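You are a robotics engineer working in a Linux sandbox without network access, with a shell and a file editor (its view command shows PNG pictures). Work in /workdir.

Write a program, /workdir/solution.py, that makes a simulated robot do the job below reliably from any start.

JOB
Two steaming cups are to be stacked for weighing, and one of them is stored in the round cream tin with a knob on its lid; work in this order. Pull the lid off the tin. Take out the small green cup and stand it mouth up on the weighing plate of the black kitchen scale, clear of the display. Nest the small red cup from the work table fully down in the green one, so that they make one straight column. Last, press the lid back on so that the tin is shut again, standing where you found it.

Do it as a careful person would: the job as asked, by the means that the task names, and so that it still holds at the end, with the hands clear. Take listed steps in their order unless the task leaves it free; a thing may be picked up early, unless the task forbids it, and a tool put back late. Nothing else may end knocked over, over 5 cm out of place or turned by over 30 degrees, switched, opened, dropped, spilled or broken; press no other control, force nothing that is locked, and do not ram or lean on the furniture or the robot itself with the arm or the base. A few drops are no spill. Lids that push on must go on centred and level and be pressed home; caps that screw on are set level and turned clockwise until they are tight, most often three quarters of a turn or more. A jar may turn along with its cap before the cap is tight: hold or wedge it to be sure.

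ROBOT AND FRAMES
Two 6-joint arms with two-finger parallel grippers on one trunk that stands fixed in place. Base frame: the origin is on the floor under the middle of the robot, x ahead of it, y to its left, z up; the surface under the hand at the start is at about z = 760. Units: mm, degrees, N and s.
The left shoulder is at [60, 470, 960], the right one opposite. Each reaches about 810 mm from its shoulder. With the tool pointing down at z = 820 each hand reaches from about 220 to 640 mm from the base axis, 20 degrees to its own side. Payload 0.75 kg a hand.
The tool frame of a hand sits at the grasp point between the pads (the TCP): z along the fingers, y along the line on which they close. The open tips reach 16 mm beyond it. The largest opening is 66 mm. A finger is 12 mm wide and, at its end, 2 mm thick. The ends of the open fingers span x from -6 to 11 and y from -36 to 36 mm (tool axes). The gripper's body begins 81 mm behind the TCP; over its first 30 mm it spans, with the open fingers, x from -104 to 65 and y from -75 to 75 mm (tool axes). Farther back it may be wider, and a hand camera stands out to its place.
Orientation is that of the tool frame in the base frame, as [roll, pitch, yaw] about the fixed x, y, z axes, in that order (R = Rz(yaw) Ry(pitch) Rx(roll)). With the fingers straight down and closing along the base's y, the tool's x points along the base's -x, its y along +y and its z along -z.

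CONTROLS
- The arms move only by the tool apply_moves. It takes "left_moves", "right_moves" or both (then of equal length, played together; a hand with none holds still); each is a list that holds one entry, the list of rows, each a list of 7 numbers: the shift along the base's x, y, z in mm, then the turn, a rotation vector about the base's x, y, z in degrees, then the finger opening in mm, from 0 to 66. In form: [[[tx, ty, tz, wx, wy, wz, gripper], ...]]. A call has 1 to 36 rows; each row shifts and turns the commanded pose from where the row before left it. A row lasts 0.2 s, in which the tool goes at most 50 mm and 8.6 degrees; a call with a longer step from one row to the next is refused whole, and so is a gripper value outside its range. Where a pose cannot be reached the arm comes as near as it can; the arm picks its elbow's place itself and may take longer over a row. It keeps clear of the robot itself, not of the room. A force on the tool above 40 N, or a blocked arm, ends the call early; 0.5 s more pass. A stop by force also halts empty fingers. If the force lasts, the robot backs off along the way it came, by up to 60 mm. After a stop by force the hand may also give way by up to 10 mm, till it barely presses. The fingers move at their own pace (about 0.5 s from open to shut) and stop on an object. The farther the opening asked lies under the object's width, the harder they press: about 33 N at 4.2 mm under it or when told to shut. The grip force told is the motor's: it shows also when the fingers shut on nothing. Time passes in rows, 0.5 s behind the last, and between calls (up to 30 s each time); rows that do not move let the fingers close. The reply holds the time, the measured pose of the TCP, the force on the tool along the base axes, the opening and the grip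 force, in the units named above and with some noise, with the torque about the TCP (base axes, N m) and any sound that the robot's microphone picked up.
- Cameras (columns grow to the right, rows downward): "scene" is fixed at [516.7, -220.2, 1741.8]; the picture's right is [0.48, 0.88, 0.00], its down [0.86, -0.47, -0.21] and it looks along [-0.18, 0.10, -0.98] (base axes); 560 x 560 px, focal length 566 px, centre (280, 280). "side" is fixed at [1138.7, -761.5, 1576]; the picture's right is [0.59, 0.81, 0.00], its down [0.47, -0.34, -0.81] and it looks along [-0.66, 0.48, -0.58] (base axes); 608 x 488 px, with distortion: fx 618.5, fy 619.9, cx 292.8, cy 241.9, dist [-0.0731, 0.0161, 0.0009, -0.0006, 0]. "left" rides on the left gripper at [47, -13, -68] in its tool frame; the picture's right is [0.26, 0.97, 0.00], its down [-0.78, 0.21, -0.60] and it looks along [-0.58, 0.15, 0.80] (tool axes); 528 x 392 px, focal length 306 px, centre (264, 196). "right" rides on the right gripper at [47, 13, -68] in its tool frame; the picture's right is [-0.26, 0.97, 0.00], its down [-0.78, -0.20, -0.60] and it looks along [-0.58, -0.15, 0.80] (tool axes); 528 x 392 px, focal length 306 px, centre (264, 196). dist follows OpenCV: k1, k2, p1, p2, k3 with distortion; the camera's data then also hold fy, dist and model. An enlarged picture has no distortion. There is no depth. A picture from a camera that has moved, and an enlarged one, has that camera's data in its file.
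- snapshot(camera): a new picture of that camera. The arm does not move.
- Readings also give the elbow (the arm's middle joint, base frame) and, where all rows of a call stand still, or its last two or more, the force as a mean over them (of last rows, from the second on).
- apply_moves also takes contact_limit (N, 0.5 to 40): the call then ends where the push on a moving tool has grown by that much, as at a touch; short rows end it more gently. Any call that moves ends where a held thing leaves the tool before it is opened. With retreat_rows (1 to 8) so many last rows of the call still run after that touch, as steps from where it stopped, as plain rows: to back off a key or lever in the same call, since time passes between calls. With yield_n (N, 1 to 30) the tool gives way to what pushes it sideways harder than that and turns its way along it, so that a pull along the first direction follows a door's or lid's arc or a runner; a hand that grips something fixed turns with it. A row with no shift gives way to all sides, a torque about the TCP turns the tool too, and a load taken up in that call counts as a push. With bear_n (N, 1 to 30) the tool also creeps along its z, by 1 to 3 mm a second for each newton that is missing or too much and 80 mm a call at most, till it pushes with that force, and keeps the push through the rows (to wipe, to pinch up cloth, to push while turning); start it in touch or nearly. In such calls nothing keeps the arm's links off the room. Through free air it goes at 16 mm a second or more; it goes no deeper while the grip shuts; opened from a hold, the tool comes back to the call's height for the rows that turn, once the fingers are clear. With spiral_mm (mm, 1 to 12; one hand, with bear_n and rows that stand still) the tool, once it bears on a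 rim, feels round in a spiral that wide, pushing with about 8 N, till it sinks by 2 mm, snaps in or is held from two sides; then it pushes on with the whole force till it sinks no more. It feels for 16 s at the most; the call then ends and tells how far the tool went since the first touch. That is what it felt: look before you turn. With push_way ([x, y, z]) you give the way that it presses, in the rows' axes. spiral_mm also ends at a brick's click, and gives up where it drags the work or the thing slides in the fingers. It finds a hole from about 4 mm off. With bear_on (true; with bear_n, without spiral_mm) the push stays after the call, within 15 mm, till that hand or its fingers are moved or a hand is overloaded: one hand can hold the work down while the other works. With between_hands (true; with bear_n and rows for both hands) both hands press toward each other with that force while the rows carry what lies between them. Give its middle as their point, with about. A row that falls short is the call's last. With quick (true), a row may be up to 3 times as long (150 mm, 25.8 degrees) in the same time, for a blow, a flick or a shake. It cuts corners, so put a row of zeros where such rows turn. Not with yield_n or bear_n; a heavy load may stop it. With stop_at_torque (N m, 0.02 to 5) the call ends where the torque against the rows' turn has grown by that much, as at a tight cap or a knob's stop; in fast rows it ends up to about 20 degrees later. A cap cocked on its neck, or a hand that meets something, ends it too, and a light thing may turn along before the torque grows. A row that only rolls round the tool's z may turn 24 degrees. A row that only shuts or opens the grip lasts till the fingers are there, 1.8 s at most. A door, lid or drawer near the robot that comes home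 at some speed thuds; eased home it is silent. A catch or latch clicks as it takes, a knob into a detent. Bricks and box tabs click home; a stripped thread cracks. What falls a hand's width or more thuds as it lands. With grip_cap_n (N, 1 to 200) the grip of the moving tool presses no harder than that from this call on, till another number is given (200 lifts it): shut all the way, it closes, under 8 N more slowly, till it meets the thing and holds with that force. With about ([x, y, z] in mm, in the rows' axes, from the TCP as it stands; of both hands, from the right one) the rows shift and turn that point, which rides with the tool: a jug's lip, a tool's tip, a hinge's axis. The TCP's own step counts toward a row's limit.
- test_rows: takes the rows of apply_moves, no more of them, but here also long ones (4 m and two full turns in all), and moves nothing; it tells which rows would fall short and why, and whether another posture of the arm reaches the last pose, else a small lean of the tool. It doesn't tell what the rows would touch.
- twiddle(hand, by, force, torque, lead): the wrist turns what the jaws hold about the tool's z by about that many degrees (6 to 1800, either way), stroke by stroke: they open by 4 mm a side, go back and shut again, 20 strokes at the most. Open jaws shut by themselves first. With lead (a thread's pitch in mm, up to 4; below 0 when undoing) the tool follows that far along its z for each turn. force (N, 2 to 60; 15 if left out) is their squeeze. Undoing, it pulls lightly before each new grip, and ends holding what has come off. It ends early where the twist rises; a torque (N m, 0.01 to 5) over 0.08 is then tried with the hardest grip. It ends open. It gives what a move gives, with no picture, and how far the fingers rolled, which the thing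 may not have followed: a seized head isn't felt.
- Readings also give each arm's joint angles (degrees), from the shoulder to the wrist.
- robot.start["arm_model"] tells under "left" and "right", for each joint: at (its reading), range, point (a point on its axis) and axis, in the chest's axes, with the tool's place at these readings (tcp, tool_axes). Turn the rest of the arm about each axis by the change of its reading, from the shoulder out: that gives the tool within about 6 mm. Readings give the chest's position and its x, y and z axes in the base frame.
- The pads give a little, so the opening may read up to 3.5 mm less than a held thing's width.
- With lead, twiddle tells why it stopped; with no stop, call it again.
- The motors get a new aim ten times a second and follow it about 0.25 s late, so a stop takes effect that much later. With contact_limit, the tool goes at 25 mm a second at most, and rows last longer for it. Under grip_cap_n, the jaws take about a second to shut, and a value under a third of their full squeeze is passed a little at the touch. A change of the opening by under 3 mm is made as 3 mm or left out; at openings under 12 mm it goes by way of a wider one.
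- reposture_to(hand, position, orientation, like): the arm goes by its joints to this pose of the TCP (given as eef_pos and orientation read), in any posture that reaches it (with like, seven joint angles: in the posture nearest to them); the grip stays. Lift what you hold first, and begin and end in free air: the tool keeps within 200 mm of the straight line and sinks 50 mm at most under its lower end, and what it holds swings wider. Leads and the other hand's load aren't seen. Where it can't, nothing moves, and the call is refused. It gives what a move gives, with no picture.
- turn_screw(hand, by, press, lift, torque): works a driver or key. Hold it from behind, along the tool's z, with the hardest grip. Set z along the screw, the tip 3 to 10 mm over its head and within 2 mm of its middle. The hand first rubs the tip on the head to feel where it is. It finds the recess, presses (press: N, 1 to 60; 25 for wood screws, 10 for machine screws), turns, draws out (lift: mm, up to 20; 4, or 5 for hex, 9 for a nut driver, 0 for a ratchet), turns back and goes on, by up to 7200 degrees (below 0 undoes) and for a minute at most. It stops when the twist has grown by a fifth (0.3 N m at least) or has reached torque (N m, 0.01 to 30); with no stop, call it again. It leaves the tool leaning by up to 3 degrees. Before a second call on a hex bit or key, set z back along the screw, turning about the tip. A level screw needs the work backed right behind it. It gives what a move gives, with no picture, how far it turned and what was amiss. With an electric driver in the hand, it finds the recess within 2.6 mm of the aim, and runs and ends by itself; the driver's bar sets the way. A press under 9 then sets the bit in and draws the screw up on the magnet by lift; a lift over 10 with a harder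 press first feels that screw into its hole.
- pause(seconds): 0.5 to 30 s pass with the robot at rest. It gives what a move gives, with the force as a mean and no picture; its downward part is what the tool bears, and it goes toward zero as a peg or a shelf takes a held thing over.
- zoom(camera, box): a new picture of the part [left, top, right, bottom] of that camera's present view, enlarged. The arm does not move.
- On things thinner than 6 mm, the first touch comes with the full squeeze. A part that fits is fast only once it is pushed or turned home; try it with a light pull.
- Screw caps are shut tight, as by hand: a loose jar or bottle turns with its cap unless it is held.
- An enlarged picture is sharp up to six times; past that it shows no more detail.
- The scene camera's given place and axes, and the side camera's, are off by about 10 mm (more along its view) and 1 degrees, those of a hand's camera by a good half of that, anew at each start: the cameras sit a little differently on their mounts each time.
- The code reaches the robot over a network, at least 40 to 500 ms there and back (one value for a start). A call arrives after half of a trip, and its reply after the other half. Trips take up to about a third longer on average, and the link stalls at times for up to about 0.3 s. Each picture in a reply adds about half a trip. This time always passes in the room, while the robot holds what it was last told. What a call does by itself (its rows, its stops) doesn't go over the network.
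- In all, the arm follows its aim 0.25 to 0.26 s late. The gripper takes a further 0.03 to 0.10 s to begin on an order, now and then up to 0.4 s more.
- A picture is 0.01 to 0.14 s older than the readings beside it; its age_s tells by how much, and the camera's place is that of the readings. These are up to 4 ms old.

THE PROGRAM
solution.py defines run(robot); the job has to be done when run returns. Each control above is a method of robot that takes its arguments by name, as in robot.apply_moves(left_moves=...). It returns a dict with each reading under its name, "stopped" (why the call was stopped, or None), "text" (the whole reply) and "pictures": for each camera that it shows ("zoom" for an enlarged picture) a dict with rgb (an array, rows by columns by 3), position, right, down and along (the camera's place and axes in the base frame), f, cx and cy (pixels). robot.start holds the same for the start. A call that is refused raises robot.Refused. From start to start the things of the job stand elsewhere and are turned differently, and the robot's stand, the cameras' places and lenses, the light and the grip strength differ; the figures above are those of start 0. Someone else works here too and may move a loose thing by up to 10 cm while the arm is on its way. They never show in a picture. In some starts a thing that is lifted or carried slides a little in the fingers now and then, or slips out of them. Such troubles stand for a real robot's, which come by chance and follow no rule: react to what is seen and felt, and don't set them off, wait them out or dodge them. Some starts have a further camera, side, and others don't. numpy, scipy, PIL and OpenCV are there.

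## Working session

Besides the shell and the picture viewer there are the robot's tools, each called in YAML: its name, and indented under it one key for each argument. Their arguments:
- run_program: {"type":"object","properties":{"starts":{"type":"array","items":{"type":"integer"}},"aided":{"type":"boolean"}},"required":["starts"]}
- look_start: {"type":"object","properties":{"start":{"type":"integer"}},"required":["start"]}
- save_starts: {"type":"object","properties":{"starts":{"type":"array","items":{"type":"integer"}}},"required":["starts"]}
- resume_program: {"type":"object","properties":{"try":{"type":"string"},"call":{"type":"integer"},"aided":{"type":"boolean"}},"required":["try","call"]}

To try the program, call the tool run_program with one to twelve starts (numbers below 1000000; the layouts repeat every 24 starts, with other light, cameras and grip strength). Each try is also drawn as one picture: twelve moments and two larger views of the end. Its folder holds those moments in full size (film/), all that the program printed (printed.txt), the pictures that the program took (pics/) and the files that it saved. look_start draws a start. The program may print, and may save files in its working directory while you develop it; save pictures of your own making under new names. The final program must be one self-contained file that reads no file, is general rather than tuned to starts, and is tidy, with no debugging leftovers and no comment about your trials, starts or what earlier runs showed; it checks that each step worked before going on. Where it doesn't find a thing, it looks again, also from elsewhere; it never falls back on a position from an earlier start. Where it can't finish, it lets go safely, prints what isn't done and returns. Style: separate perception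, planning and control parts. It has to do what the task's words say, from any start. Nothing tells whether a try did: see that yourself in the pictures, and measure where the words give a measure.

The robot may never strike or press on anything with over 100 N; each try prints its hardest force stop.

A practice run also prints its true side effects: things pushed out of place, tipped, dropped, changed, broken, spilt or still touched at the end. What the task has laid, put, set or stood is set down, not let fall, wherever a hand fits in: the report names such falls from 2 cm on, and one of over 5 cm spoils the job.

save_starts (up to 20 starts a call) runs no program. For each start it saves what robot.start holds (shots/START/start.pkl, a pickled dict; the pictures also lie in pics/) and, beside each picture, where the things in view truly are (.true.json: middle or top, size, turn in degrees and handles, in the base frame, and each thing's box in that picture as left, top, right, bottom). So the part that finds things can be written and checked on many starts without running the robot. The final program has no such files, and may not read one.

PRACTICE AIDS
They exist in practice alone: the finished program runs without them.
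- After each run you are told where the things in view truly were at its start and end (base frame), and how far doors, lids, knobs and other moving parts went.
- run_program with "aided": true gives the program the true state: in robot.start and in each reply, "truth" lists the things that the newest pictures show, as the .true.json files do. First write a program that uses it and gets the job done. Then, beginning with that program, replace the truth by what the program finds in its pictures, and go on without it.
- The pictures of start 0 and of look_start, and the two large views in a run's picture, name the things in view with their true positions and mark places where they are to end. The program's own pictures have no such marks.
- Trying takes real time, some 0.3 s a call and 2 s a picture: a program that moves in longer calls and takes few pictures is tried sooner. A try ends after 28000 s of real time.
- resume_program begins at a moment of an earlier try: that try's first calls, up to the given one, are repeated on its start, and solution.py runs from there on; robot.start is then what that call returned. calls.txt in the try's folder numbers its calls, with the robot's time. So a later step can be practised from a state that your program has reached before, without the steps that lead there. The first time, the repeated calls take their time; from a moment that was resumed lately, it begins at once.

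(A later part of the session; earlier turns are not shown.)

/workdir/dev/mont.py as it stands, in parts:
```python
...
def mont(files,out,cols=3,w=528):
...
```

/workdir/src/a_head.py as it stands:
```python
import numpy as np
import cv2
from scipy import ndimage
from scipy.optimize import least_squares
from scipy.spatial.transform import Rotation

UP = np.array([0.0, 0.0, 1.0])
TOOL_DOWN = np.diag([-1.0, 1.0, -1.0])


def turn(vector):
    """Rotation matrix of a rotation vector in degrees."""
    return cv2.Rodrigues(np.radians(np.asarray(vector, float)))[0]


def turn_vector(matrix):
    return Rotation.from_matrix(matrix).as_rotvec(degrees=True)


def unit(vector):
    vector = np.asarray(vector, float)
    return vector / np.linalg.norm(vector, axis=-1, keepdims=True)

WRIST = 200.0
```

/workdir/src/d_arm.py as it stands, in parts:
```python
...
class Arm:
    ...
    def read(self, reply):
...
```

run_program:
  starts: [0,3,9,13,19,22]
  aided: true

```text
start 0: the program ran to its end; ended at 134 s after 96 calls; force stops 0; side effects: none; picture: runs/010_start0/film.png
truly, at the start (base frame, mm): sample tin middle [526.0, -360.0, 800.0], turned -90.0 degrees; kitchen scale pan top [544.0, -160.0, 778.0], turned -90.0 degrees; steaming cup middle [403.0, 39.0, 775.0], turned -106.0 degrees; lid middle [526.0, -360.0, 848.0], turned -90.0 degrees; raw noodle nest middle [317.0, 255.0, 769.0]; kitchen scale tare button middle [440.0, -215.0, 779.0], slid to -0.0 (shut 0.0, open 2.0); kitchen scale middle [526.0, -160.0, 769.0], turned -90.0 degrees; noodle press plunger middle [439.0, 328.0, 800.0], turned -127.0 degrees; noodle press barrel middle [405.0, 355.0, 799.0], turned -127.0 degrees; raw noodle nest middle [257.0, 313.0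, 769.0]; bamboo tray middle [376.0, 349.0, 765.0], turned -57.0 degrees; mesh steaming mat middle [355.0, 356.0, 767.0], its own corners [[271.0, 507.0, 774.0], [219.0, 244.0, 774.0], [489.0, 262.0, 765.0], [493.0, 494.0, 773.0]], 100% lying open; die cap middle [370.0, 382.0, 797.0], turned -127.0 degrees; raw noodle nest middle [351.0, 377.0, 768.0]
truly, at the end (base frame, mm): sample tin middle [526.0, -359.0, 800.0], turned -90.0 degrees; steaming cup middle [526.0, -359.0, 779.0], turned -90.0 degrees; kitchen scale pan top [544.0, -160.0, 778.0], turned -90.0 degrees; steaming cup middle [353.0, 82.0, 775.0], turned -108.0 degrees; cup top [526.0, -359.0, 768.0], turned -90.0 degrees; kitchen scale middle [526.0, -160.0, 769.0], turned -90.0 degrees; raw noodle nest middle [317.0, 255.0, 769.0]; kitchen scale tare button middle [440.0, -215.0, 779.0], slid to -0.0 (shut 0.0, open 2.0); noodle press plunger middle [439.0, 328.0, 800.0], turned -127.0 degrees; noodle press barrel middle [405.0, 355.0, 799.0], turned -127.0 degrees; raw noodle nest middle [257.0, 313.0, 769.0]; bamboo tray middle [376.0, 349.0, 765.0], turned -57.0 degrees; mesh steaming mat middle [355.0, 356.0, 767.0], its own corners [[271.0, 507.0, 774.0], [219.0, 244.0, 774.0], [489.0, 262.0, 765.0], [493.0, 494.0, 773.0]], 100% lying open; die cap middle [370.0, 382.0, 797.0], turned -127.0 degrees; raw noodle nest middle [351.0, 377.0, 768.0]; oil brush middle [750.0, -60.0, 766.0], turned -82.0 degrees
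truly, parts that move: kitchen scale tare button slides from 0 (shut) to 2 (open) mm: -0 at the start, -0 to -0 on the way, -0 at the end
tin moved [0. 1. 0.]
35 34.9 0.1
45 45.1 0.1
[array([ 526., -359.,  779.]), array([353.,  82., 775.])] 45.1

start 3: the program ran to its end; ended at 125 s after 97 calls; force stops 0; side effects: cup is still touched; picture: runs/010_start3/film.png
truly, at the start (base frame, mm): sample tin middle [338.0, -110.0, 800.0], turned -90.0 degrees; kitchen scale pan top [356.0, 90.0, 778.0], turned -90.0 degrees; steaming cup middle [314.0, 236.0, 775.0], turned 65.0 degrees; lid middle [338.0, -110.0, 848.0], turned -90.0 degrees; kitchen scale middle [338.0, 90.0, 769.0], turned -90.0 degrees; kitchen scale tare button middle [252.0, 35.0, 779.0], slid to -0.0 (shut 0.0, open 2.0)
truly, at the end (base frame, mm): sample tin middle [339.0, -110.0, 800.0], turned -90.0 degrees; steaming cup middle [341.0, -111.0, 779.0], turned -90.0 degrees; kitchen scale pan top [356.0, 90.0, 778.0], turned -90.0 degrees; steaming cup middle [306.0, 246.0, 861.0], turned 67.0 degrees; cup top [341.0, -111.0, 768.0], turned -90.0 degrees; kitchen scale middle [338.0, 90.0, 769.0], turned -90.0 degrees; kitchen scale tare button middle [252.0, 35.0, 779.0], slid to -0.0 (shut 0.0, open 2.0); lid middle [343.0, -306.0, 782.0], turned -110.0 degrees; bamboo tray middle [376.0, 599.0, 765.0], turned -57.0 degrees; mesh steaming mat middle [355.0, 606.0, 767.0], its own corners [[271.0, 757.0, 774.0], [219.0, 494.0, 774.0], [489.0, 512.0, 765.0], [493.0, 744.0, 773.0]], 100% lying open
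truly, parts that move: kitchen scale tare button slides from 0 (shut) to 2 (open) mm: -0 at the start, -0 to -0 on the way, -0 at the end; dial turns from 0 (shut) to 355 (open) degrees: 0 at the start, 0 to 0 on the way, 0 at the end
tin moved [1. 0. 0.]
35 27.2 0.0
45 27.5 0.0
[array([ 341., -111.,  779.]), array([306., 246., 861.])] 27.9

start 9: the program ran to its end; ended at 126 s after 96 calls; force stops 0; side effects: none; picture: runs/010_start9/film.png
truly, at the start (base frame, mm): sample tin middle [328.0, -160.0, 800.0], turned -90.0 degrees; kitchen scale pan top [346.0, 40.0, 778.0], turned -90.0 degrees; steaming cup middle [315.0, 175.0, 775.0], turned 99.0 degrees; lid middle [328.0, -160.0, 848.0], turned -90.0 degrees; kitchen scale middle [328.0, 40.0, 769.0], turned -90.0 degrees; kitchen scale tare button middle [242.0, -15.0, 779.0], slid to -0.0 (shut 0.0, open 2.0); dial middle [718.0, -270.0, 808.0], turned to 0.0 degrees (shut 0.0, open 355.0); kitchen timer middle [718.0, -270.0, 777.0], turned -90.0 degrees
truly, at the end (base frame, mm): sample tin middle [329.0, -161.0, 800.0], turned -90.0 degrees; steaming cup middle [330.0, -162.0, 779.0], turned -90.0 degrees; kitchen scale pan top [346.0, 40.0, 778.0], turned -90.0 degrees; steaming cup middle [343.0, 187.0, 775.0], turned 100.0 degrees; cup top [330.0, -162.0, 768.0], turned -90.0 degrees; kitchen scale middle [328.0, 40.0, 769.0], turned -90.0 degrees; kitchen scale tare button middle [242.0, -15.0, 779.0], slid to -0.0 (shut 0.0, open 2.0); raw noodle nest middle [367.0, 455.0, 769.0]; lid middle [331.0, -357.0, 782.0], turned -116.0 degrees; raw noodle nest middle [307.0, 513.0, 769.0]; noodle press plunger middle [490.0, 528.0, 800.0], turned -127.0 degrees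; noodle press barrel middle [455.0, 555.0, 799.0], turned -127.0 degrees; bamboo tray middle [426.0, 549.0, 765.0], turned -57.0 degrees; mesh steaming mat middle [405.0, 556.0, 767.0], its own corners [[321.0, 707.0, 774.0], [269.0, 444.0, 774.0], [540.0, 462.0, 765.0], [544.0, 694.0, 773.0]], 100% lying open; raw noodle nest middle [401.0, 577.0, 768.0]; die cap middle [420.0, 582.0, 797.0], turned -127.0 degrees
truly, parts that move: kitchen scale tare button slides from 0 (shut) to 2 (open) mm: -0 at the start, -0 to -0 on the way, -0 at the end; dial turns from 0 (shut) to 355 (open) degrees: 0 at the start, 0 to 0 on the way, 0 at the end
tin moved [ 1. -1.  0.]
35 34.6 0.1
45 44.6 0.0
[array([ 330., -162.,  779.]), array([343., 187., 775.])] 44.6

start 13: the program ran to its end; ended at 126 s after 98 calls; force stops 0; side effects: cup is still touched; picture: runs/010_start13/film.png
truly, at the start (base frame, mm): sample tin middle [440.0, -210.0, 800.0], turned -90.0 degrees; kitchen scale pan top [458.0, -10.0, 778.0], turned -90.0 degrees; steaming cup middle [437.0, 188.0, 775.0], turned 40.0 degrees; lid middle [440.0, -210.0, 848.0], turned -90.0 degrees; kitchen scale tare button middle [354.0, -65.0, 779.0], slid to -0.0 (shut 0.0, open 2.0); kitchen scale middle [440.0, -10.0, 769.0], turned -90.0 degrees; dial middle [830.0, -320.0, 808.0], turned to 0.0 degrees (shut 0.0, open 355.0); raw noodle nest middle [467.0, 405.0, 769.0]
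truly, at the end (base frame, mm): sample tin middle [440.0, -210.0, 800.0], turned -90.0 degrees; steaming cup middle [439.0, -208.0, 779.0], turned -90.0 degrees; kitchen scale pan top [458.0, -10.0, 778.0], turned -90.0 degrees; steaming cup middle [435.0, 185.0, 838.0], turned 40.0 degrees; cup top [439.0, -208.0, 768.0], turned -90.0 degrees; kitchen scale middle [440.0, -10.0, 769.0], turned -90.0 degrees; raw noodle nest middle [467.0, 405.0, 769.0]; kitchen scale tare button middle [354.0, -65.0, 779.0], slid to -0.0 (shut 0.0, open 2.0); raw noodle nest middle [407.0, 463.0, 769.0]; noodle press plunger middle [590.0, 478.0, 800.0], turned -127.0 degrees; noodle press barrel middle [555.0, 505.0, 799.0], turned -127.0 degrees; bamboo tray middle [526.0, 499.0, 765.0], turned -57.0 degrees; lid middle [440.0, -417.0, 782.0], turned -114.0 degrees; mesh steaming mat middle [505.0, 506.0, 767.0], its own corners [[421.0, 657.0, 774.0], [369.0, 394.0, 774.0], [640.0, 412.0, 765.0], [644.0, 644.0, 773.0]], 100% lying open; raw noodle nest middle [501.0, 527.0, 768.0]; die cap middle [520.0, 532.0, 797.0], turned -127.0 degrees
truly, parts that move: kitchen scale tare button slides from 0 (shut) to 2 (open) mm: -0 at the start, -0 to -0 on the way, -0 at the end; dial turns from 0 (shut) to 355 (open) degrees: 0 at the start, 0 to 0 on the way, 0 at the end
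tin moved [0. 0. 0.]
35 30.3 0.2
45 31.1 0.1
[array([ 439., -208.,  779.]), array([435., 185., 838.])] 31.1

start 19: the program ran to its end; ended at 160 s after 97 calls; force stops 0; side effects: cup is still touched; picture: runs/010_start19/film.png
truly, at the start (base frame, mm): sample tin middle [448.0, -210.0, 800.0], turned -90.0 degrees; kitchen scale pan top [466.0, -10.0, 778.0], turned -90.0 degrees; steaming cup middle [420.0, 171.0, 775.0], turned 96.0 degrees; lid middle [448.0, -210.0, 848.0], turned -90.0 degrees; kitchen scale tare button middle [362.0, -65.0, 779.0], slid to -0.0 (shut 0.0, open 2.0); kitchen scale middle [448.0, -10.0, 769.0], turned -90.0 degrees
truly, at the end (base frame, mm): sample tin middle [444.0, -203.0, 800.0], turned -89.0 degrees; steaming cup middle [442.0, -200.0, 779.0], turned -89.0 degrees; kitchen scale pan top [466.0, -10.0, 778.0], turned -90.0 degrees; steaming cup middle [419.0, 172.0, 835.0], turned 89.0 degrees; cup top [442.0, -200.0, 768.0], turned -89.0 degrees; kitchen scale middle [448.0, -10.0, 769.0], turned -90.0 degrees; kitchen scale tare button middle [362.0, -65.0, 779.0], slid to -0.0 (shut 0.0, open 2.0); raw noodle nest middle [367.0, 405.0, 769.0]; noodle press plunger middle [490.0, 478.0, 800.0], turned -127.0 degrees; noodle press barrel middle [455.0, 505.0, 799.0], turned -127.0 degrees; bamboo tray middle [426.0, 499.0, 765.0], turned -57.0 degrees; lid middle [448.0, -414.0, 782.0], turned -112.0 degrees; mesh steaming mat middle [405.0, 506.0, 767.0], its own corners [[321.0, 657.0, 774.0], [269.0, 394.0, 774.0], [540.0, 412.0, 765.0], [544.0, 644.0, 773.0]], 100% lying open; oil brush middle [800.0, 90.0, 766.0], turned -82.0 degrees
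truly, parts that move: kitchen scale tare button slides from 0 (shut) to 2 (open) mm: -0 at the start, -0 to -0 on the way, -0 at the end; dial turns from 0 (shut) to 355 (open) degrees: 0 at the start, 0 to 0 on the way, 0 at the end
tin moved [-4.  7.  0.]
35 29.9 0.2
45 31.0 0.0
[array([ 442., -200.,  779.]), array([419., 172., 835.])] 31.4

start 22: the program ran to its end; ended at 115 s after 96 calls; force stops 0; side effects: cup is still touched; picture: runs/010_start22/film.png
truly, at the start (base frame, mm): sample tin middle [331.0, -360.0, 800.0], turned -90.0 degrees; kitchen scale pan top [349.0, -160.0, 778.0], turned -90.0 degrees; steaming cup middle [284.0, -23.0, 775.0], turned -89.0 degrees; die cap middle [370.0, 382.0, 797.0], turned -127.0 degrees; raw noodle nest middle [432.0, 471.0, 770.0]; raw noodle nest middle [340.0, 472.0, 770.0]; noodle press barrel middle [405.0, 355.0, 799.0], turned -127.0 degrees; lid middle [331.0, -360.0, 848.0], turned -90.0 degrees; raw noodle nest middle [351.0, 377.0, 768.0]; mesh steaming mat middle [355.0, 356.0, 767.0], its own corners [[271.0, 507.0, 774.0], [219.0, 244.0, 774.0], [489.0, 262.0, 765.0], [493.0, 494.0, 773.0]], 100% lying open; noodle press plunger middle [439.0, 328.0, 800.0], turned -127.0 degrees; bamboo tray middle [376.0, 349.0, 765.0], turned -57.0 degrees; raw noodle nest middle [273.0, 414.0, 769.0]; raw noodle nest middle [257.0, 313.0, 769.0]; raw noodle nest middle [317.0, 255.0, 769.0]; kitchen scale tare button middle [245.0, -215.0, 779.0], slid to -0.0 (shut 0.0, open 2.0)
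truly, at the end (base frame, mm): sample tin middle [330.0, -358.0, 800.0], turned -90.0 degrees; steaming cup middle [330.0, -358.0, 779.0], turned -90.0 degrees; kitchen scale pan top [349.0, -160.0, 778.0], turned -90.0 degrees; steaming cup middle [282.0, -20.0, 832.0], turned -88.0 degrees; cup top [330.0, -358.0, 768.0], turned -90.0 degrees; kitchen scale middle [331.0, -160.0, 769.0], turned -90.0 degrees; kitchen scale tare button middle [245.0, -215.0, 779.0], slid to -0.0 (shut 0.0, open 2.0); raw noodle nest middle [317.0, 255.0, 769.0]; lid middle [332.0, -571.0, 782.0], turned -128.0 degrees; raw noodle nest middle [257.0, 313.0, 769.0]; noodle press plunger middle [439.0, 328.0, 800.0], turned -127.0 degrees; noodle press barrel middle [405.0, 355.0, 799.0], turned -127.0 degrees; bamboo tray middle [376.0, 349.0, 765.0], turned -57.0 degrees; mesh steaming mat middle [355.0, 356.0, 767.0], its own corners [[271.0, 507.0, 774.0], [219.0, 244.0, 774.0], [489.0, 262.0, 765.0], [493.0, 494.0, 773.0]], 100% lying open; raw noodle nest middle [351.0, 377.0, 768.0]; die cap middle [370.0, 382.0, 797.0], turned -127.0 degrees
truly, parts that move: kitchen scale tare button slides from 0 (shut) to 2 (open) mm: -0 at the start, -0 to -0 on the way, -0 at the end; dial turns from 0 (shut) to 355 (open) degrees: 0 at the start, 0 to 0 on the way, 0 at the end
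tin moved [-1.  2.  0.]
35 35.2 0.2
45 38.4 0.1
[array([ 330., -358.,  779.]), array([282., -20., 832.])] 38.5
```

```bash
cd /workdir; cat > dev/data.py <<'E'
import pickle,glob,numpy as np
def load(pat=('009','010')):
    out={}
    for p in pat:
        for f in sorted(glob.glob(f'/workdir/runs/{p}_*/shots.pkl')):
            out[f.split('/')[-2]]=pickle.load(open(f,'rb'))
    return out
def true(s,name,green=None):
    r=[t for t in s['truth'] if t['name']==name]
    if name=='steaming cup':
        tin=[t for t in s['truth'] if t['name']=='sample tin'][0]['centre']
        r=[t for t in r if (np.hypot(t['centre'][0]-tin[0],t['centre'][1]-tin[1])<50)==bool(green)]
    return np.array(r[0]['centre']) if r else None
E
python3 - <<'E'
import sys; sys.path.insert(0,'dev')
from data import *; from mont import *
D=load()
for k in ('010_start0','010_start9'):
    prev=None
    for s in D[k]:
        c=true(s,'steaming cup')
        if prev is None or np.abs(c-prev).max()>0: print(k,s['tag'],s['side'],s['pos'],c)
        prev=c
ims=[]
for k in ('010_start0','010_start3','010_start9','010_start19'):
    for t in ('lid45','tin920','redlean50','redup'):
        s=[x for x in D[k] if x['tag']==t][0]; ims.append(s['pic']['rgb'][:,:,::-1].copy())
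mont(ims,'view/m.png',4,400)
E
```

```text
010_start0 scene right [ 297.3 -480.2 1080.1] [403.  39. 775.]
010_start0 redlean100 left [371.3  78.3 877.8] [353.  82. 775.]
010_start9 scene right [ 299.8 -479.5 1082.3] [315. 175. 775.]
010_start9 redin left [311.1 168.7 790.7] [329. 173. 783.]
010_start9 redin2 left [315.5 174.5 781.8] [343. 186. 775.]
010_start9 redup left [312.4 184.4 867.5] [343. 187. 775.]
```

View /workdir/view/m.png

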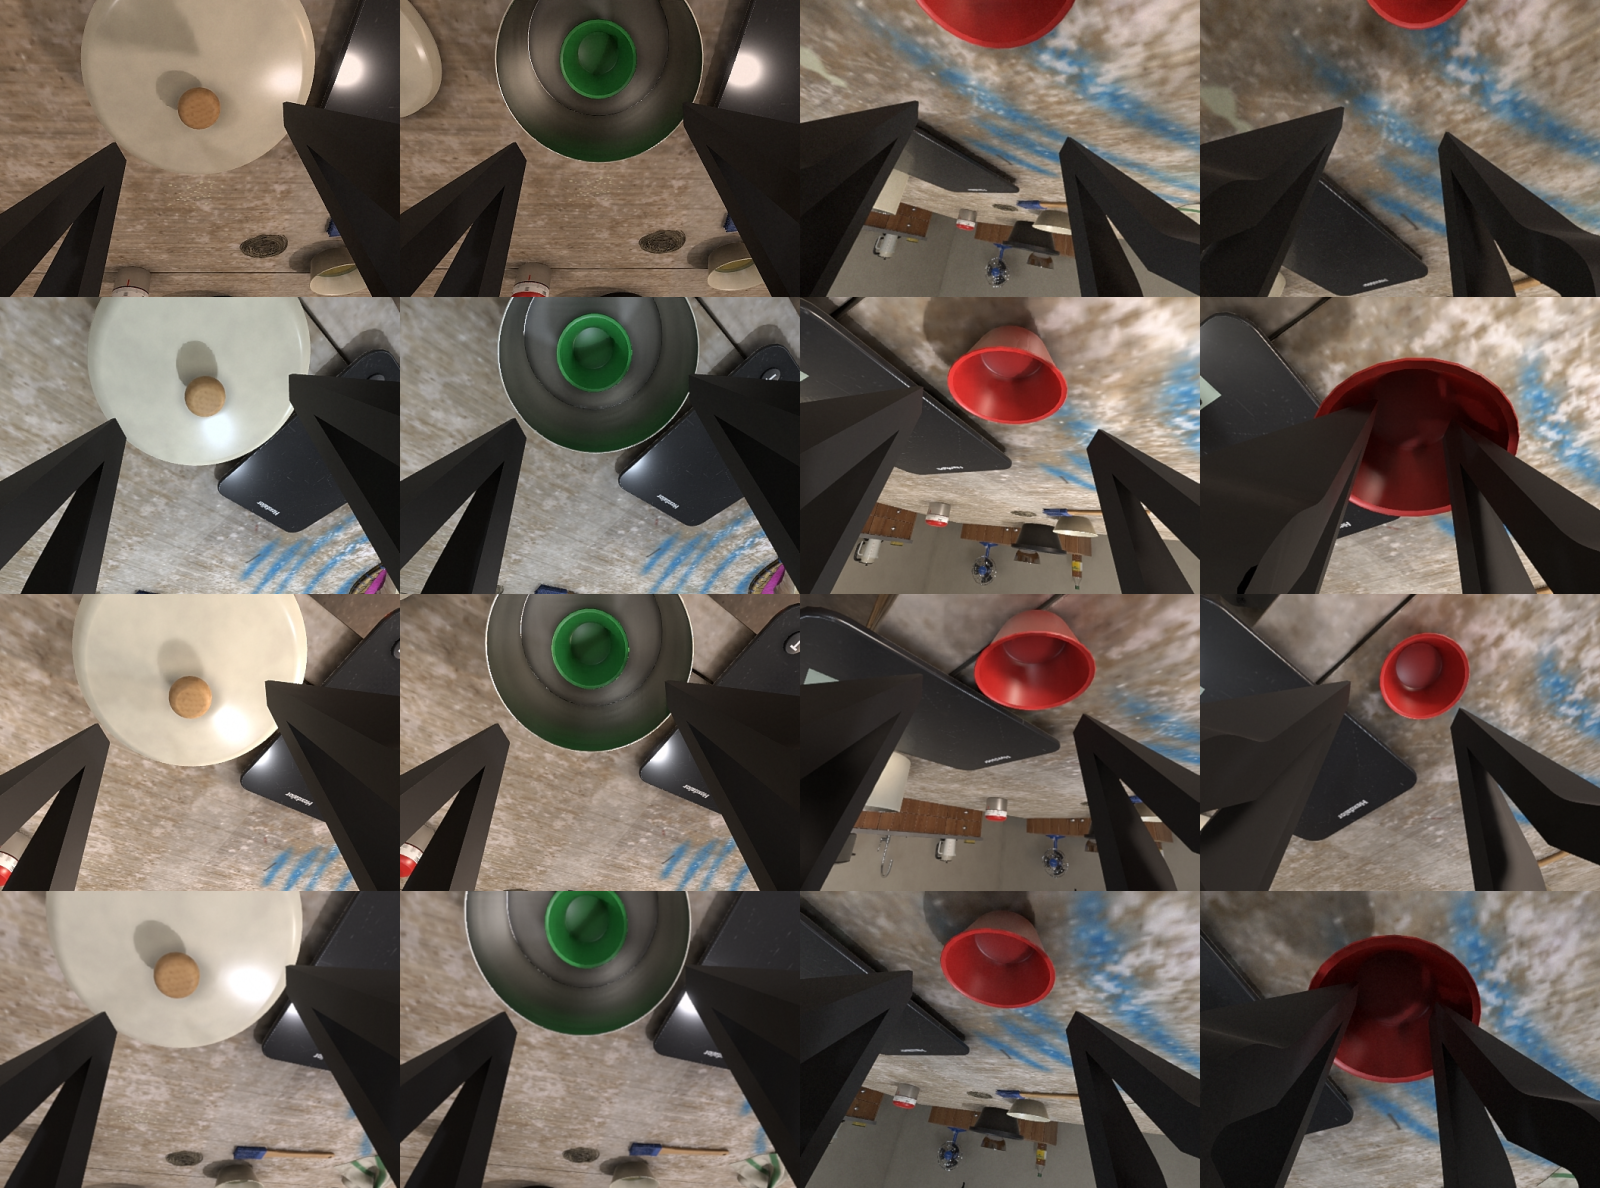

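```bash
cd /workdir; cat > src/b_view.py <<'E'

class View:
    """A picture with the pinhole model and pose of its camera."""

    def __init__(self, picture, position=None, axes=None):
        self.f, self.centre = picture["f"], np.array([picture["cx"], picture["cy"]]) - 0.5
        self.rgb = np.ascontiguousarray(picture["rgb"])
        if picture.get("dist") is not None:
            (cx, cy), f = self.centre, self.f
            lens = np.array([[f, 0, cx], [0, picture.get("fy", f), cy], [0, 0, 1]])
            self.rgb = cv2.undistort(self.rgb, lens, np.array(picture["dist"]), None,
                                     np.array([[f, 0, cx], [0, f, cy], [0, 0, 1]]))
        self.position = np.array(picture["position"] if position is None else position, float)
        self.axes = np.array([picture[k] for k in ("right", "down", "along")]).T if axes is None else axes
        self.size = np.array(self.rgb.shape[1::-1])
        self.hidden = np.zeros(self.rgb.shape[:2], bool)

    def project(self, points):
        local = (np.asarray(points, float) - self.position) @ self.axes
        return self.centre + self.f * local[..., :2] / np.maximum(local[..., 2:], 1.0)

    def ray(self, pixels):
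        flat = (np.asarray(pixels, float) - self.centre) / self.f
        return np.concatenate([flat, np.ones_like(flat[..., :1])], -1) @ self.axes.T

    def on_level(self, pixels, height):
        ray = self.ray(pixels)
        return self.position + ray * (height - self.position[2]) / np.minimum(ray[..., 2:], -1e-3)

    def pixels_per_mm(self, point):
        return self.f / max((np.asarray(point) - self.position) @ self.axes[:, 2], 1.0)

    def shows(self, pixels, margin=2):
        inside = np.all((pixels >= margin) & (pixels <= self.size - 1 - margin), -1)
        at = np.clip(np.rint(pixels), 0, self.size - 1).astype(int)
        return inside & ~self.hidden[at[..., 1], at[..., 0]]


def sample(image, pixels):
    """Bilinear values of an image at an array of pixels."""
    grid = np.asarray(pixels, np.float32).reshape(-1, pixels.shape[-2], 2)
    values = cv2.remap(image, grid, None, cv2.INTER_LINEAR, borderMode=cv2.BORDER_REPLICATE)
    return values.reshape(pixels.shape[:-1] + image.shape[2:])


def smooth(image, sigma):
    return cv2.GaussianBlur(np.asarray(image, np.float32), (0, 0), sigma)


def fall(field, pixels, normals, half=1.0):
    """How much a field falls outward across the points; of colours, how much they change."""
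    along = normals[..., ::-1] * [1, -1]
    drop = sum(sample(field, pixels + k * along - half * normals) - sample(field, pixels + k * along + half * normals)
               for k in (-1.5, 0, 1.5)) / 3
    return np.linalg.norm(drop, axis=-1) if field.ndim == 3 else drop


def find_edges(field, pixels, normals, reach):
    """The strongest edge within reach along each normal: its pixels and strengths."""
    offsets = np.arange(-reach - 0.5, reach + 0.6, 0.5)
    drop = fall(field, pixels[:, None] + normals[:, None] * offsets[:, None], normals[:, None])
    best = (drop * (1 - 0.4 * (offsets / reach) ** 2))[:, 1:-1].argmax(1) + 1
    before, peak, after = (drop[np.arange(len(best)), best + k] for k in (-1, 0, 1))
    bend = np.minimum(before - 2 * peak + after, -1e-9)
    found = offsets[best] + 0.5 * np.clip(0.5 * (before - after) / bend, -1, 1)
    return pixels + normals * found[:, None], np.where(peak >= np.maximum(before, after), peak, 0)

E
cat > dev/fing.py <<'E'
import sys; sys.path.insert(0,'/workdir/dev')
exec(open('/workdir/src/a_head.py').read()+open('/workdir/src/b_view.py').read())
from data import *; from mont import mont
np.set_printoptions(precision=3,suppress=True,linewidth=200)
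D=load(('010',))
cams=[]
for k,S in D.items():
    for side in ('right','left'):
        c=dict(name=k+side,side=side,views=[])
        for g in (66,46,26):
            ss=[s for s in S if s['side']==side and s['tag']=='cal%d'%g]
            s=ss[0]; p=s['pic']
            v=View(p,s['rot'].T@(p['position']-s['pos']),s['rot'].T@np.array([p[k] for k in('right','down','along')]).T)
            gray=np.max([smooth(x['pic']['rgb'].mean(2),0.8) for x in ss],0)
            c['views'].append((v,gray/np.percentile(gray,80),np.mean([x['width'] for x in ss])))
        c['pos0']=v.position.copy(); c['ax0']=v.axes.copy(); c['x']=np.zeros(6); cams.append(c)
for c in cams: print(c['name'],c['pos0'],c['ax0'].T.ravel())
def lines(m,w):
    a1,b1,c1,d1,c2,a3,b3,d3=m; out=[]
    for sg in (-1,1):
        out+=[([a1+b1*32,sg*(w/2+c1+d1*32),-16],[a1+b1*2,sg*(w/2+c1+d1*2),14],sg),
              ([3.5,sg*(w/2+c2),16],[-3.5,sg*(w/2+c2),16],sg),
              ([a3+b3*2,sg*(w/2+d3*2),14],[a3+b3*45,sg*(w/2+d3*45),-29],sg)]
    return out
def outline(v,c,x,m,w):
    v.position=c['pos0']+x[:3]; v.axes=turn(x[3:])@c['ax0']; P=[];N=[]
    for i,(a,b,sg) in enumerate(lines(m,w)):
        t=np.linspace(0,1,8 if i%3==1 else 16)[:,None]; p=v.project(np.array(a)*(1-t)+np.array(b)*t)
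        d=unit(p[-1]-p[0]); P.append(p); N.append(np.tile(np.array([-d[1],d[0]])*sg,(len(p),1)))
    return np.vstack(P),np.vstack(N)
m=np.array([5.5,.32,2,.45,0,-5.5,-.32,.1])
for c in cams:
    v,g,w=c['views'][0]; best=-9
    for dx in np.arange(-12,13,1.5):
        for dy in np.arange(-12,13,1.5):
            for dz in (-9,-6,-3,0,3,6,9):
                x=np.array([dx,dy,dz,0,0,0.]); p,n=outline(v,c,x,m,w); sc=np.clip(fall(g,p,n,4),-.3,.3).mean()
                if sc>best: best=sc; c['x']=x
for reach in (12,8,5,3,2):
    obs=[]
    for c in cams:
        for v,g,w in c['views']:
            p,n=outline(v,c,c['x'],m,w); e,st=find_edges(g,p,n,reach); obs.append((e,(st>0.08)&v.shows(p)))
    def res(z):
        r=[];i=0
        for j,c in enumerate(cams):
            x=z[8+6*j:14+6*j]
            for v,g,w in c['views']:
                p,n=outline(v,c,x,z[:8],w); r.append(((obs[i][0]-p)*n).sum(1)*obs[i][1]); i+=1
            r.append(x/np.array([5,5,5,.6,.6,.6])*.5)
        r.append([(z[0]+z[5])*3]); return np.concatenate(r)
    o=least_squares(res,np.r_[m,np.concatenate([c['x'] for c in cams])],loss='soft_l1',f_scale=.5,max_nfev=12)
    m=o.x[:8]
    for j,c in enumerate(cams): c['x']=o.x[8+6*j:14+6*j]
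    print(reach,m,np.median(np.abs(o.fun)),np.percentile(np.abs(o.fun),90))
for c in cams: print(c['name'],c['x'])
print(np.mean([c['x'] for c in cams],0),np.std([c['x'] for c in cams],0))
ims=[]
for c in cams[:2]:
    for v,g,w in c['views']:
        im=v.rgb[:,:,::-1].copy()
        for q in outline(v,c,c['x'],m,w)[0]: cv2.circle(im,tuple(np.rint(q).astype(int)),1,(0,0,255),-1)
        ims.append(im)
mont(ims,'/workdir/view/m.png',3)
E
time python3 dev/fing.py
```

```text
010_start0right [ 46.856  12.25  -68.09 ] [-0.257  0.966 -0.    -0.776 -0.207 -0.596 -0.576 -0.153  0.803]
010_start0left [ 48.059 -11.498 -68.457] [ 0.255  0.967  0.    -0.776  0.205 -0.596 -0.576  0.152  0.803]
010_start13right [ 47.255  13.478 -68.366] [-0.256  0.967  0.001 -0.776 -0.205 -0.597 -0.577 -0.153  0.802]
010_start13left [ 48.199 -13.47  -68.809] [ 0.256  0.967  0.001 -0.775  0.206 -0.598 -0.579  0.152  0.801]
010_start19right [ 46.572  12.811 -68.088] [-0.257  0.966  0.001 -0.776 -0.206 -0.597 -0.577 -0.154  0.802]
010_start19left [ 48.581 -12.399 -69.118] [ 0.256  0.967  0.001 -0.776  0.207 -0.597 -0.577  0.152  0.802]
010_start22right [ 47.036  13.178 -68.214] [-0.257  0.966 -0.001 -0.777 -0.207 -0.595 -0.575 -0.152  0.804]
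010_start22left [ 48.619 -13.523 -68.988] [ 0.256  0.967 -0.001 -0.777  0.205 -0.596 -0.575  0.153  0.803]
010_start3right [ 47.457  13.397 -68.39 ] [-0.256  0.967 -0.001 -0.777 -0.206 -0.594 -0.575 -0.151  0.804]
010_start3left [ 47.621 -13.51  -68.954] [ 0.257  0.966  0.002 -0.777  0.208 -0.595 -0.575  0.152  0.804]
010_start9right [ 48.318  13.005 -68.197] [-0.256  0.967  0.001 -0.776 -0.206 -0.596 -0.576 -0.153  0.803]
010_start9left [ 46.095 -13.554 -69.064] [ 0.257  0.967  0.001 -0.775  0.206 -0.597 -0.578  0.152  0.802]
12 [ 5.369  0.321  1.963  0.479  0.011 -5.491 -0.329  0.076] 0.0 3.7628138913779727
8 [ 5.801  0.345 -1.095  0.428 -0.306 -5.788 -0.27   0.056] 0.0 0.7699129584776245
5 [ 6.8    0.357 -2.134  0.38  -0.989 -6.788 -0.248  0.052] 0.0 0.07760051942775666
3 [ 7.246  0.342 -2.91   0.445 -1.168 -7.233 -0.243  0.062] 0.0 0.0
2 [ 7.435  0.33  -3.885  0.532 -1.134 -7.424 -0.26   0.079] 0.0 0.0
010_start0right [-9.479  7.745 -6.541 -0.145 -0.291  0.482]
010_start0left [-11.387  -9.158  -0.055  -0.372   0.267  -0.165]
010_start13right [-8.754 -6.967 -2.763  0.092 -0.996 -0.19 ]
010_start13left [ 9.854  8.607  8.584  0.142 -0.039 -0.21 ]
010_start19right [ 9.213 -2.742 -0.436  0.242 -0.085 -0.45 ]
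010_start19left [-3.063 -2.407 -0.737  2.976  1.282  1.96 ]
010_start22right [-3.19  -2.268 -9.648  0.856  0.097  0.278]
010_start22left [-5.103  3.838  2.734 -0.493 -0.027  0.365]
010_start3right [-11.92   -7.858   0.65   -0.008  -0.08    0.025]
010_start3left [10.281  6.818 -0.302  4.634  0.438  0.208]
010_start9right [ -6.999 -10.153  -3.123   0.224  -0.031  -0.938]
010_start9left [-4.558  0.413 10.729  1.235 -2.465  1.554]
[-2.925 -1.178 -0.076  0.782 -0.161  0.243] [7.845 6.419 5.406 1.466 0.855 0.776]
real	0m29.831s
user	0m34.141s
sys	0m0.200s
```

View /workdir/view/m.png

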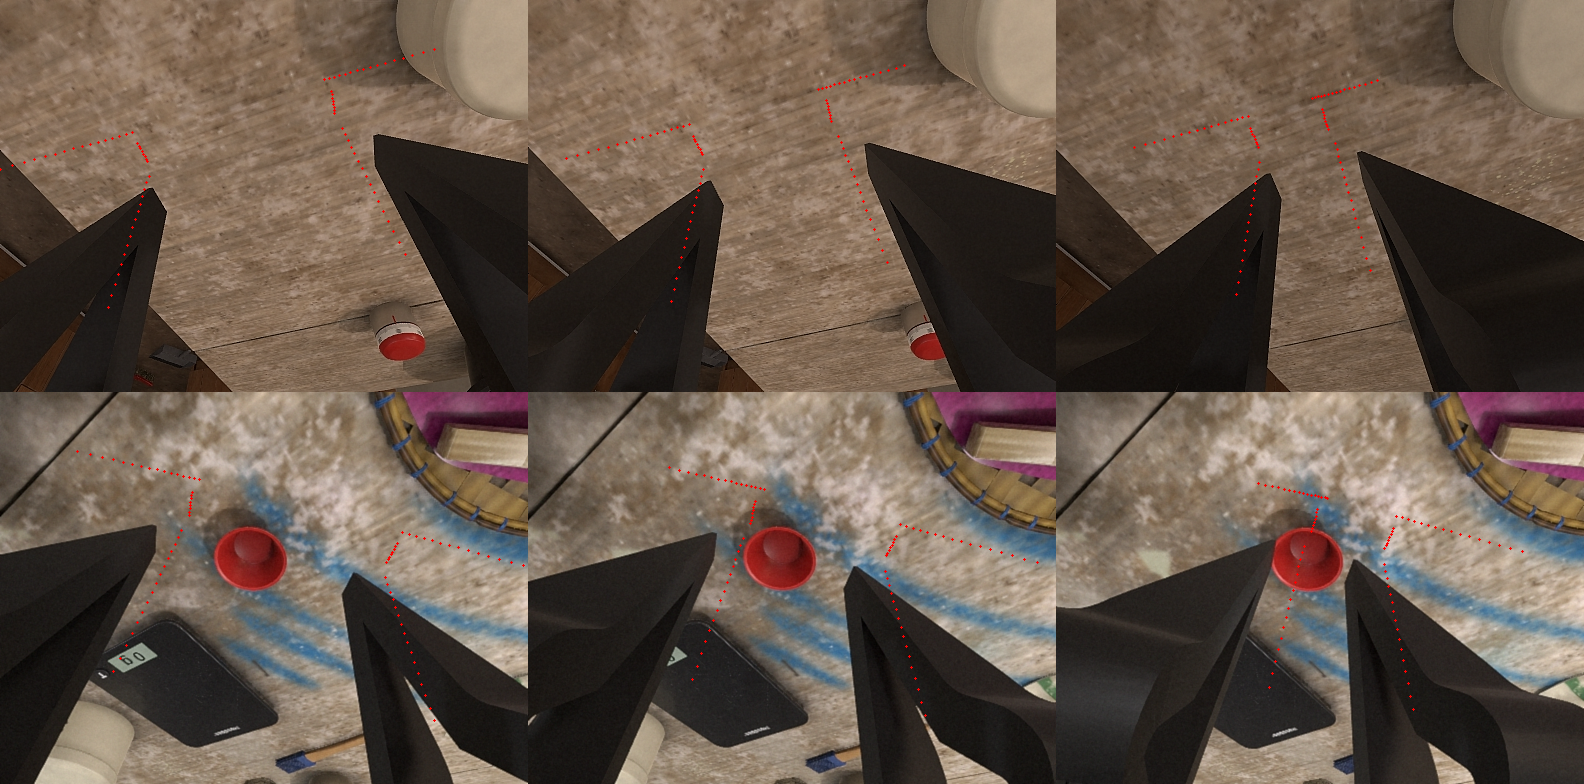

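```bash
cd /workdir; sed -i 's/gray\/np.percentile(gray,80)/-gray\/np.percentile(gray,80)/; s/m=np.array(\[5.5,.32,2,.45,0,-5.5,-.32,.1\])/m=np.array([5.5,.02,2,.45,0,-5.5,-.32,.1])/; /^for c in cams: print(c\[.name.\],c\[.pos0/d' dev/fing.py; sed -i 's/np.array(\[-d\[1\],d\[0\]\])\*sg/np.array([-d[1],d[0]])*sg/' dev/fing.py; time python3 dev/fing.py
```

```text
12 [ 4.627  0.184  1.455  0.464  0.297 -4.943 -0.363  0.101] 0.24672127481183304 0.8402884712635581
8 [ 4.89   0.2    2.021  0.437  0.038 -4.878 -0.362  0.1  ] 0.10111660774811204 0.275341799188581
5 [ 4.893  0.2    2.049  0.438  0.025 -4.881 -0.363  0.101] 0.0929905503292993 0.276198949802518
3 [ 4.892  0.201  2.052  0.437  0.026 -4.88  -0.363  0.101] 0.08598170135491967 0.264365089701562
2 [ 4.889  0.201  2.04   0.438  0.026 -4.878 -0.363  0.101] 0.07779069446585865 0.2184130826936368
010_start0right [1.047 1.741 7.074 0.079 0.208 0.235]
010_start0left [ 5.512  0.7   -3.063  0.441 -0.054 -0.09 ]
010_start13right [-0.787 -0.749 -5.511 -0.541  0.18  -0.41 ]
010_start13left [-1.754 -2.176 -6.485 -0.481  0.403  0.03 ]
010_start19right [-8.268 -0.513  8.164 -0.16  -0.359 -0.008]
010_start19left [-4.997  2.005  0.876 -0.444 -0.125 -0.07 ]
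010_start22right [-2.09   2.14  -3.097  0.073 -0.364  0.136]
010_start22left [ 0.73  -3.838 -5.354  0.171  0.622 -0.092]
010_start3right [-6.062 -3.081  5.51  -0.083 -0.823  0.02 ]
010_start3left [-5.816 -2.667  9.935 -0.395 -0.104  0.082]
010_start9right [-6.196  4.875  4.522 -0.76  -0.106  0.039]
010_start9left [-2.664  0.65  -0.095 -0.072 -0.192  0.315]
[-2.612 -0.076  1.04  -0.181 -0.06   0.016] [3.737 2.469 5.583 0.333 0.365 0.175]
real	0m21.382s
user	0m24.185s
sys	0m0.172s
```

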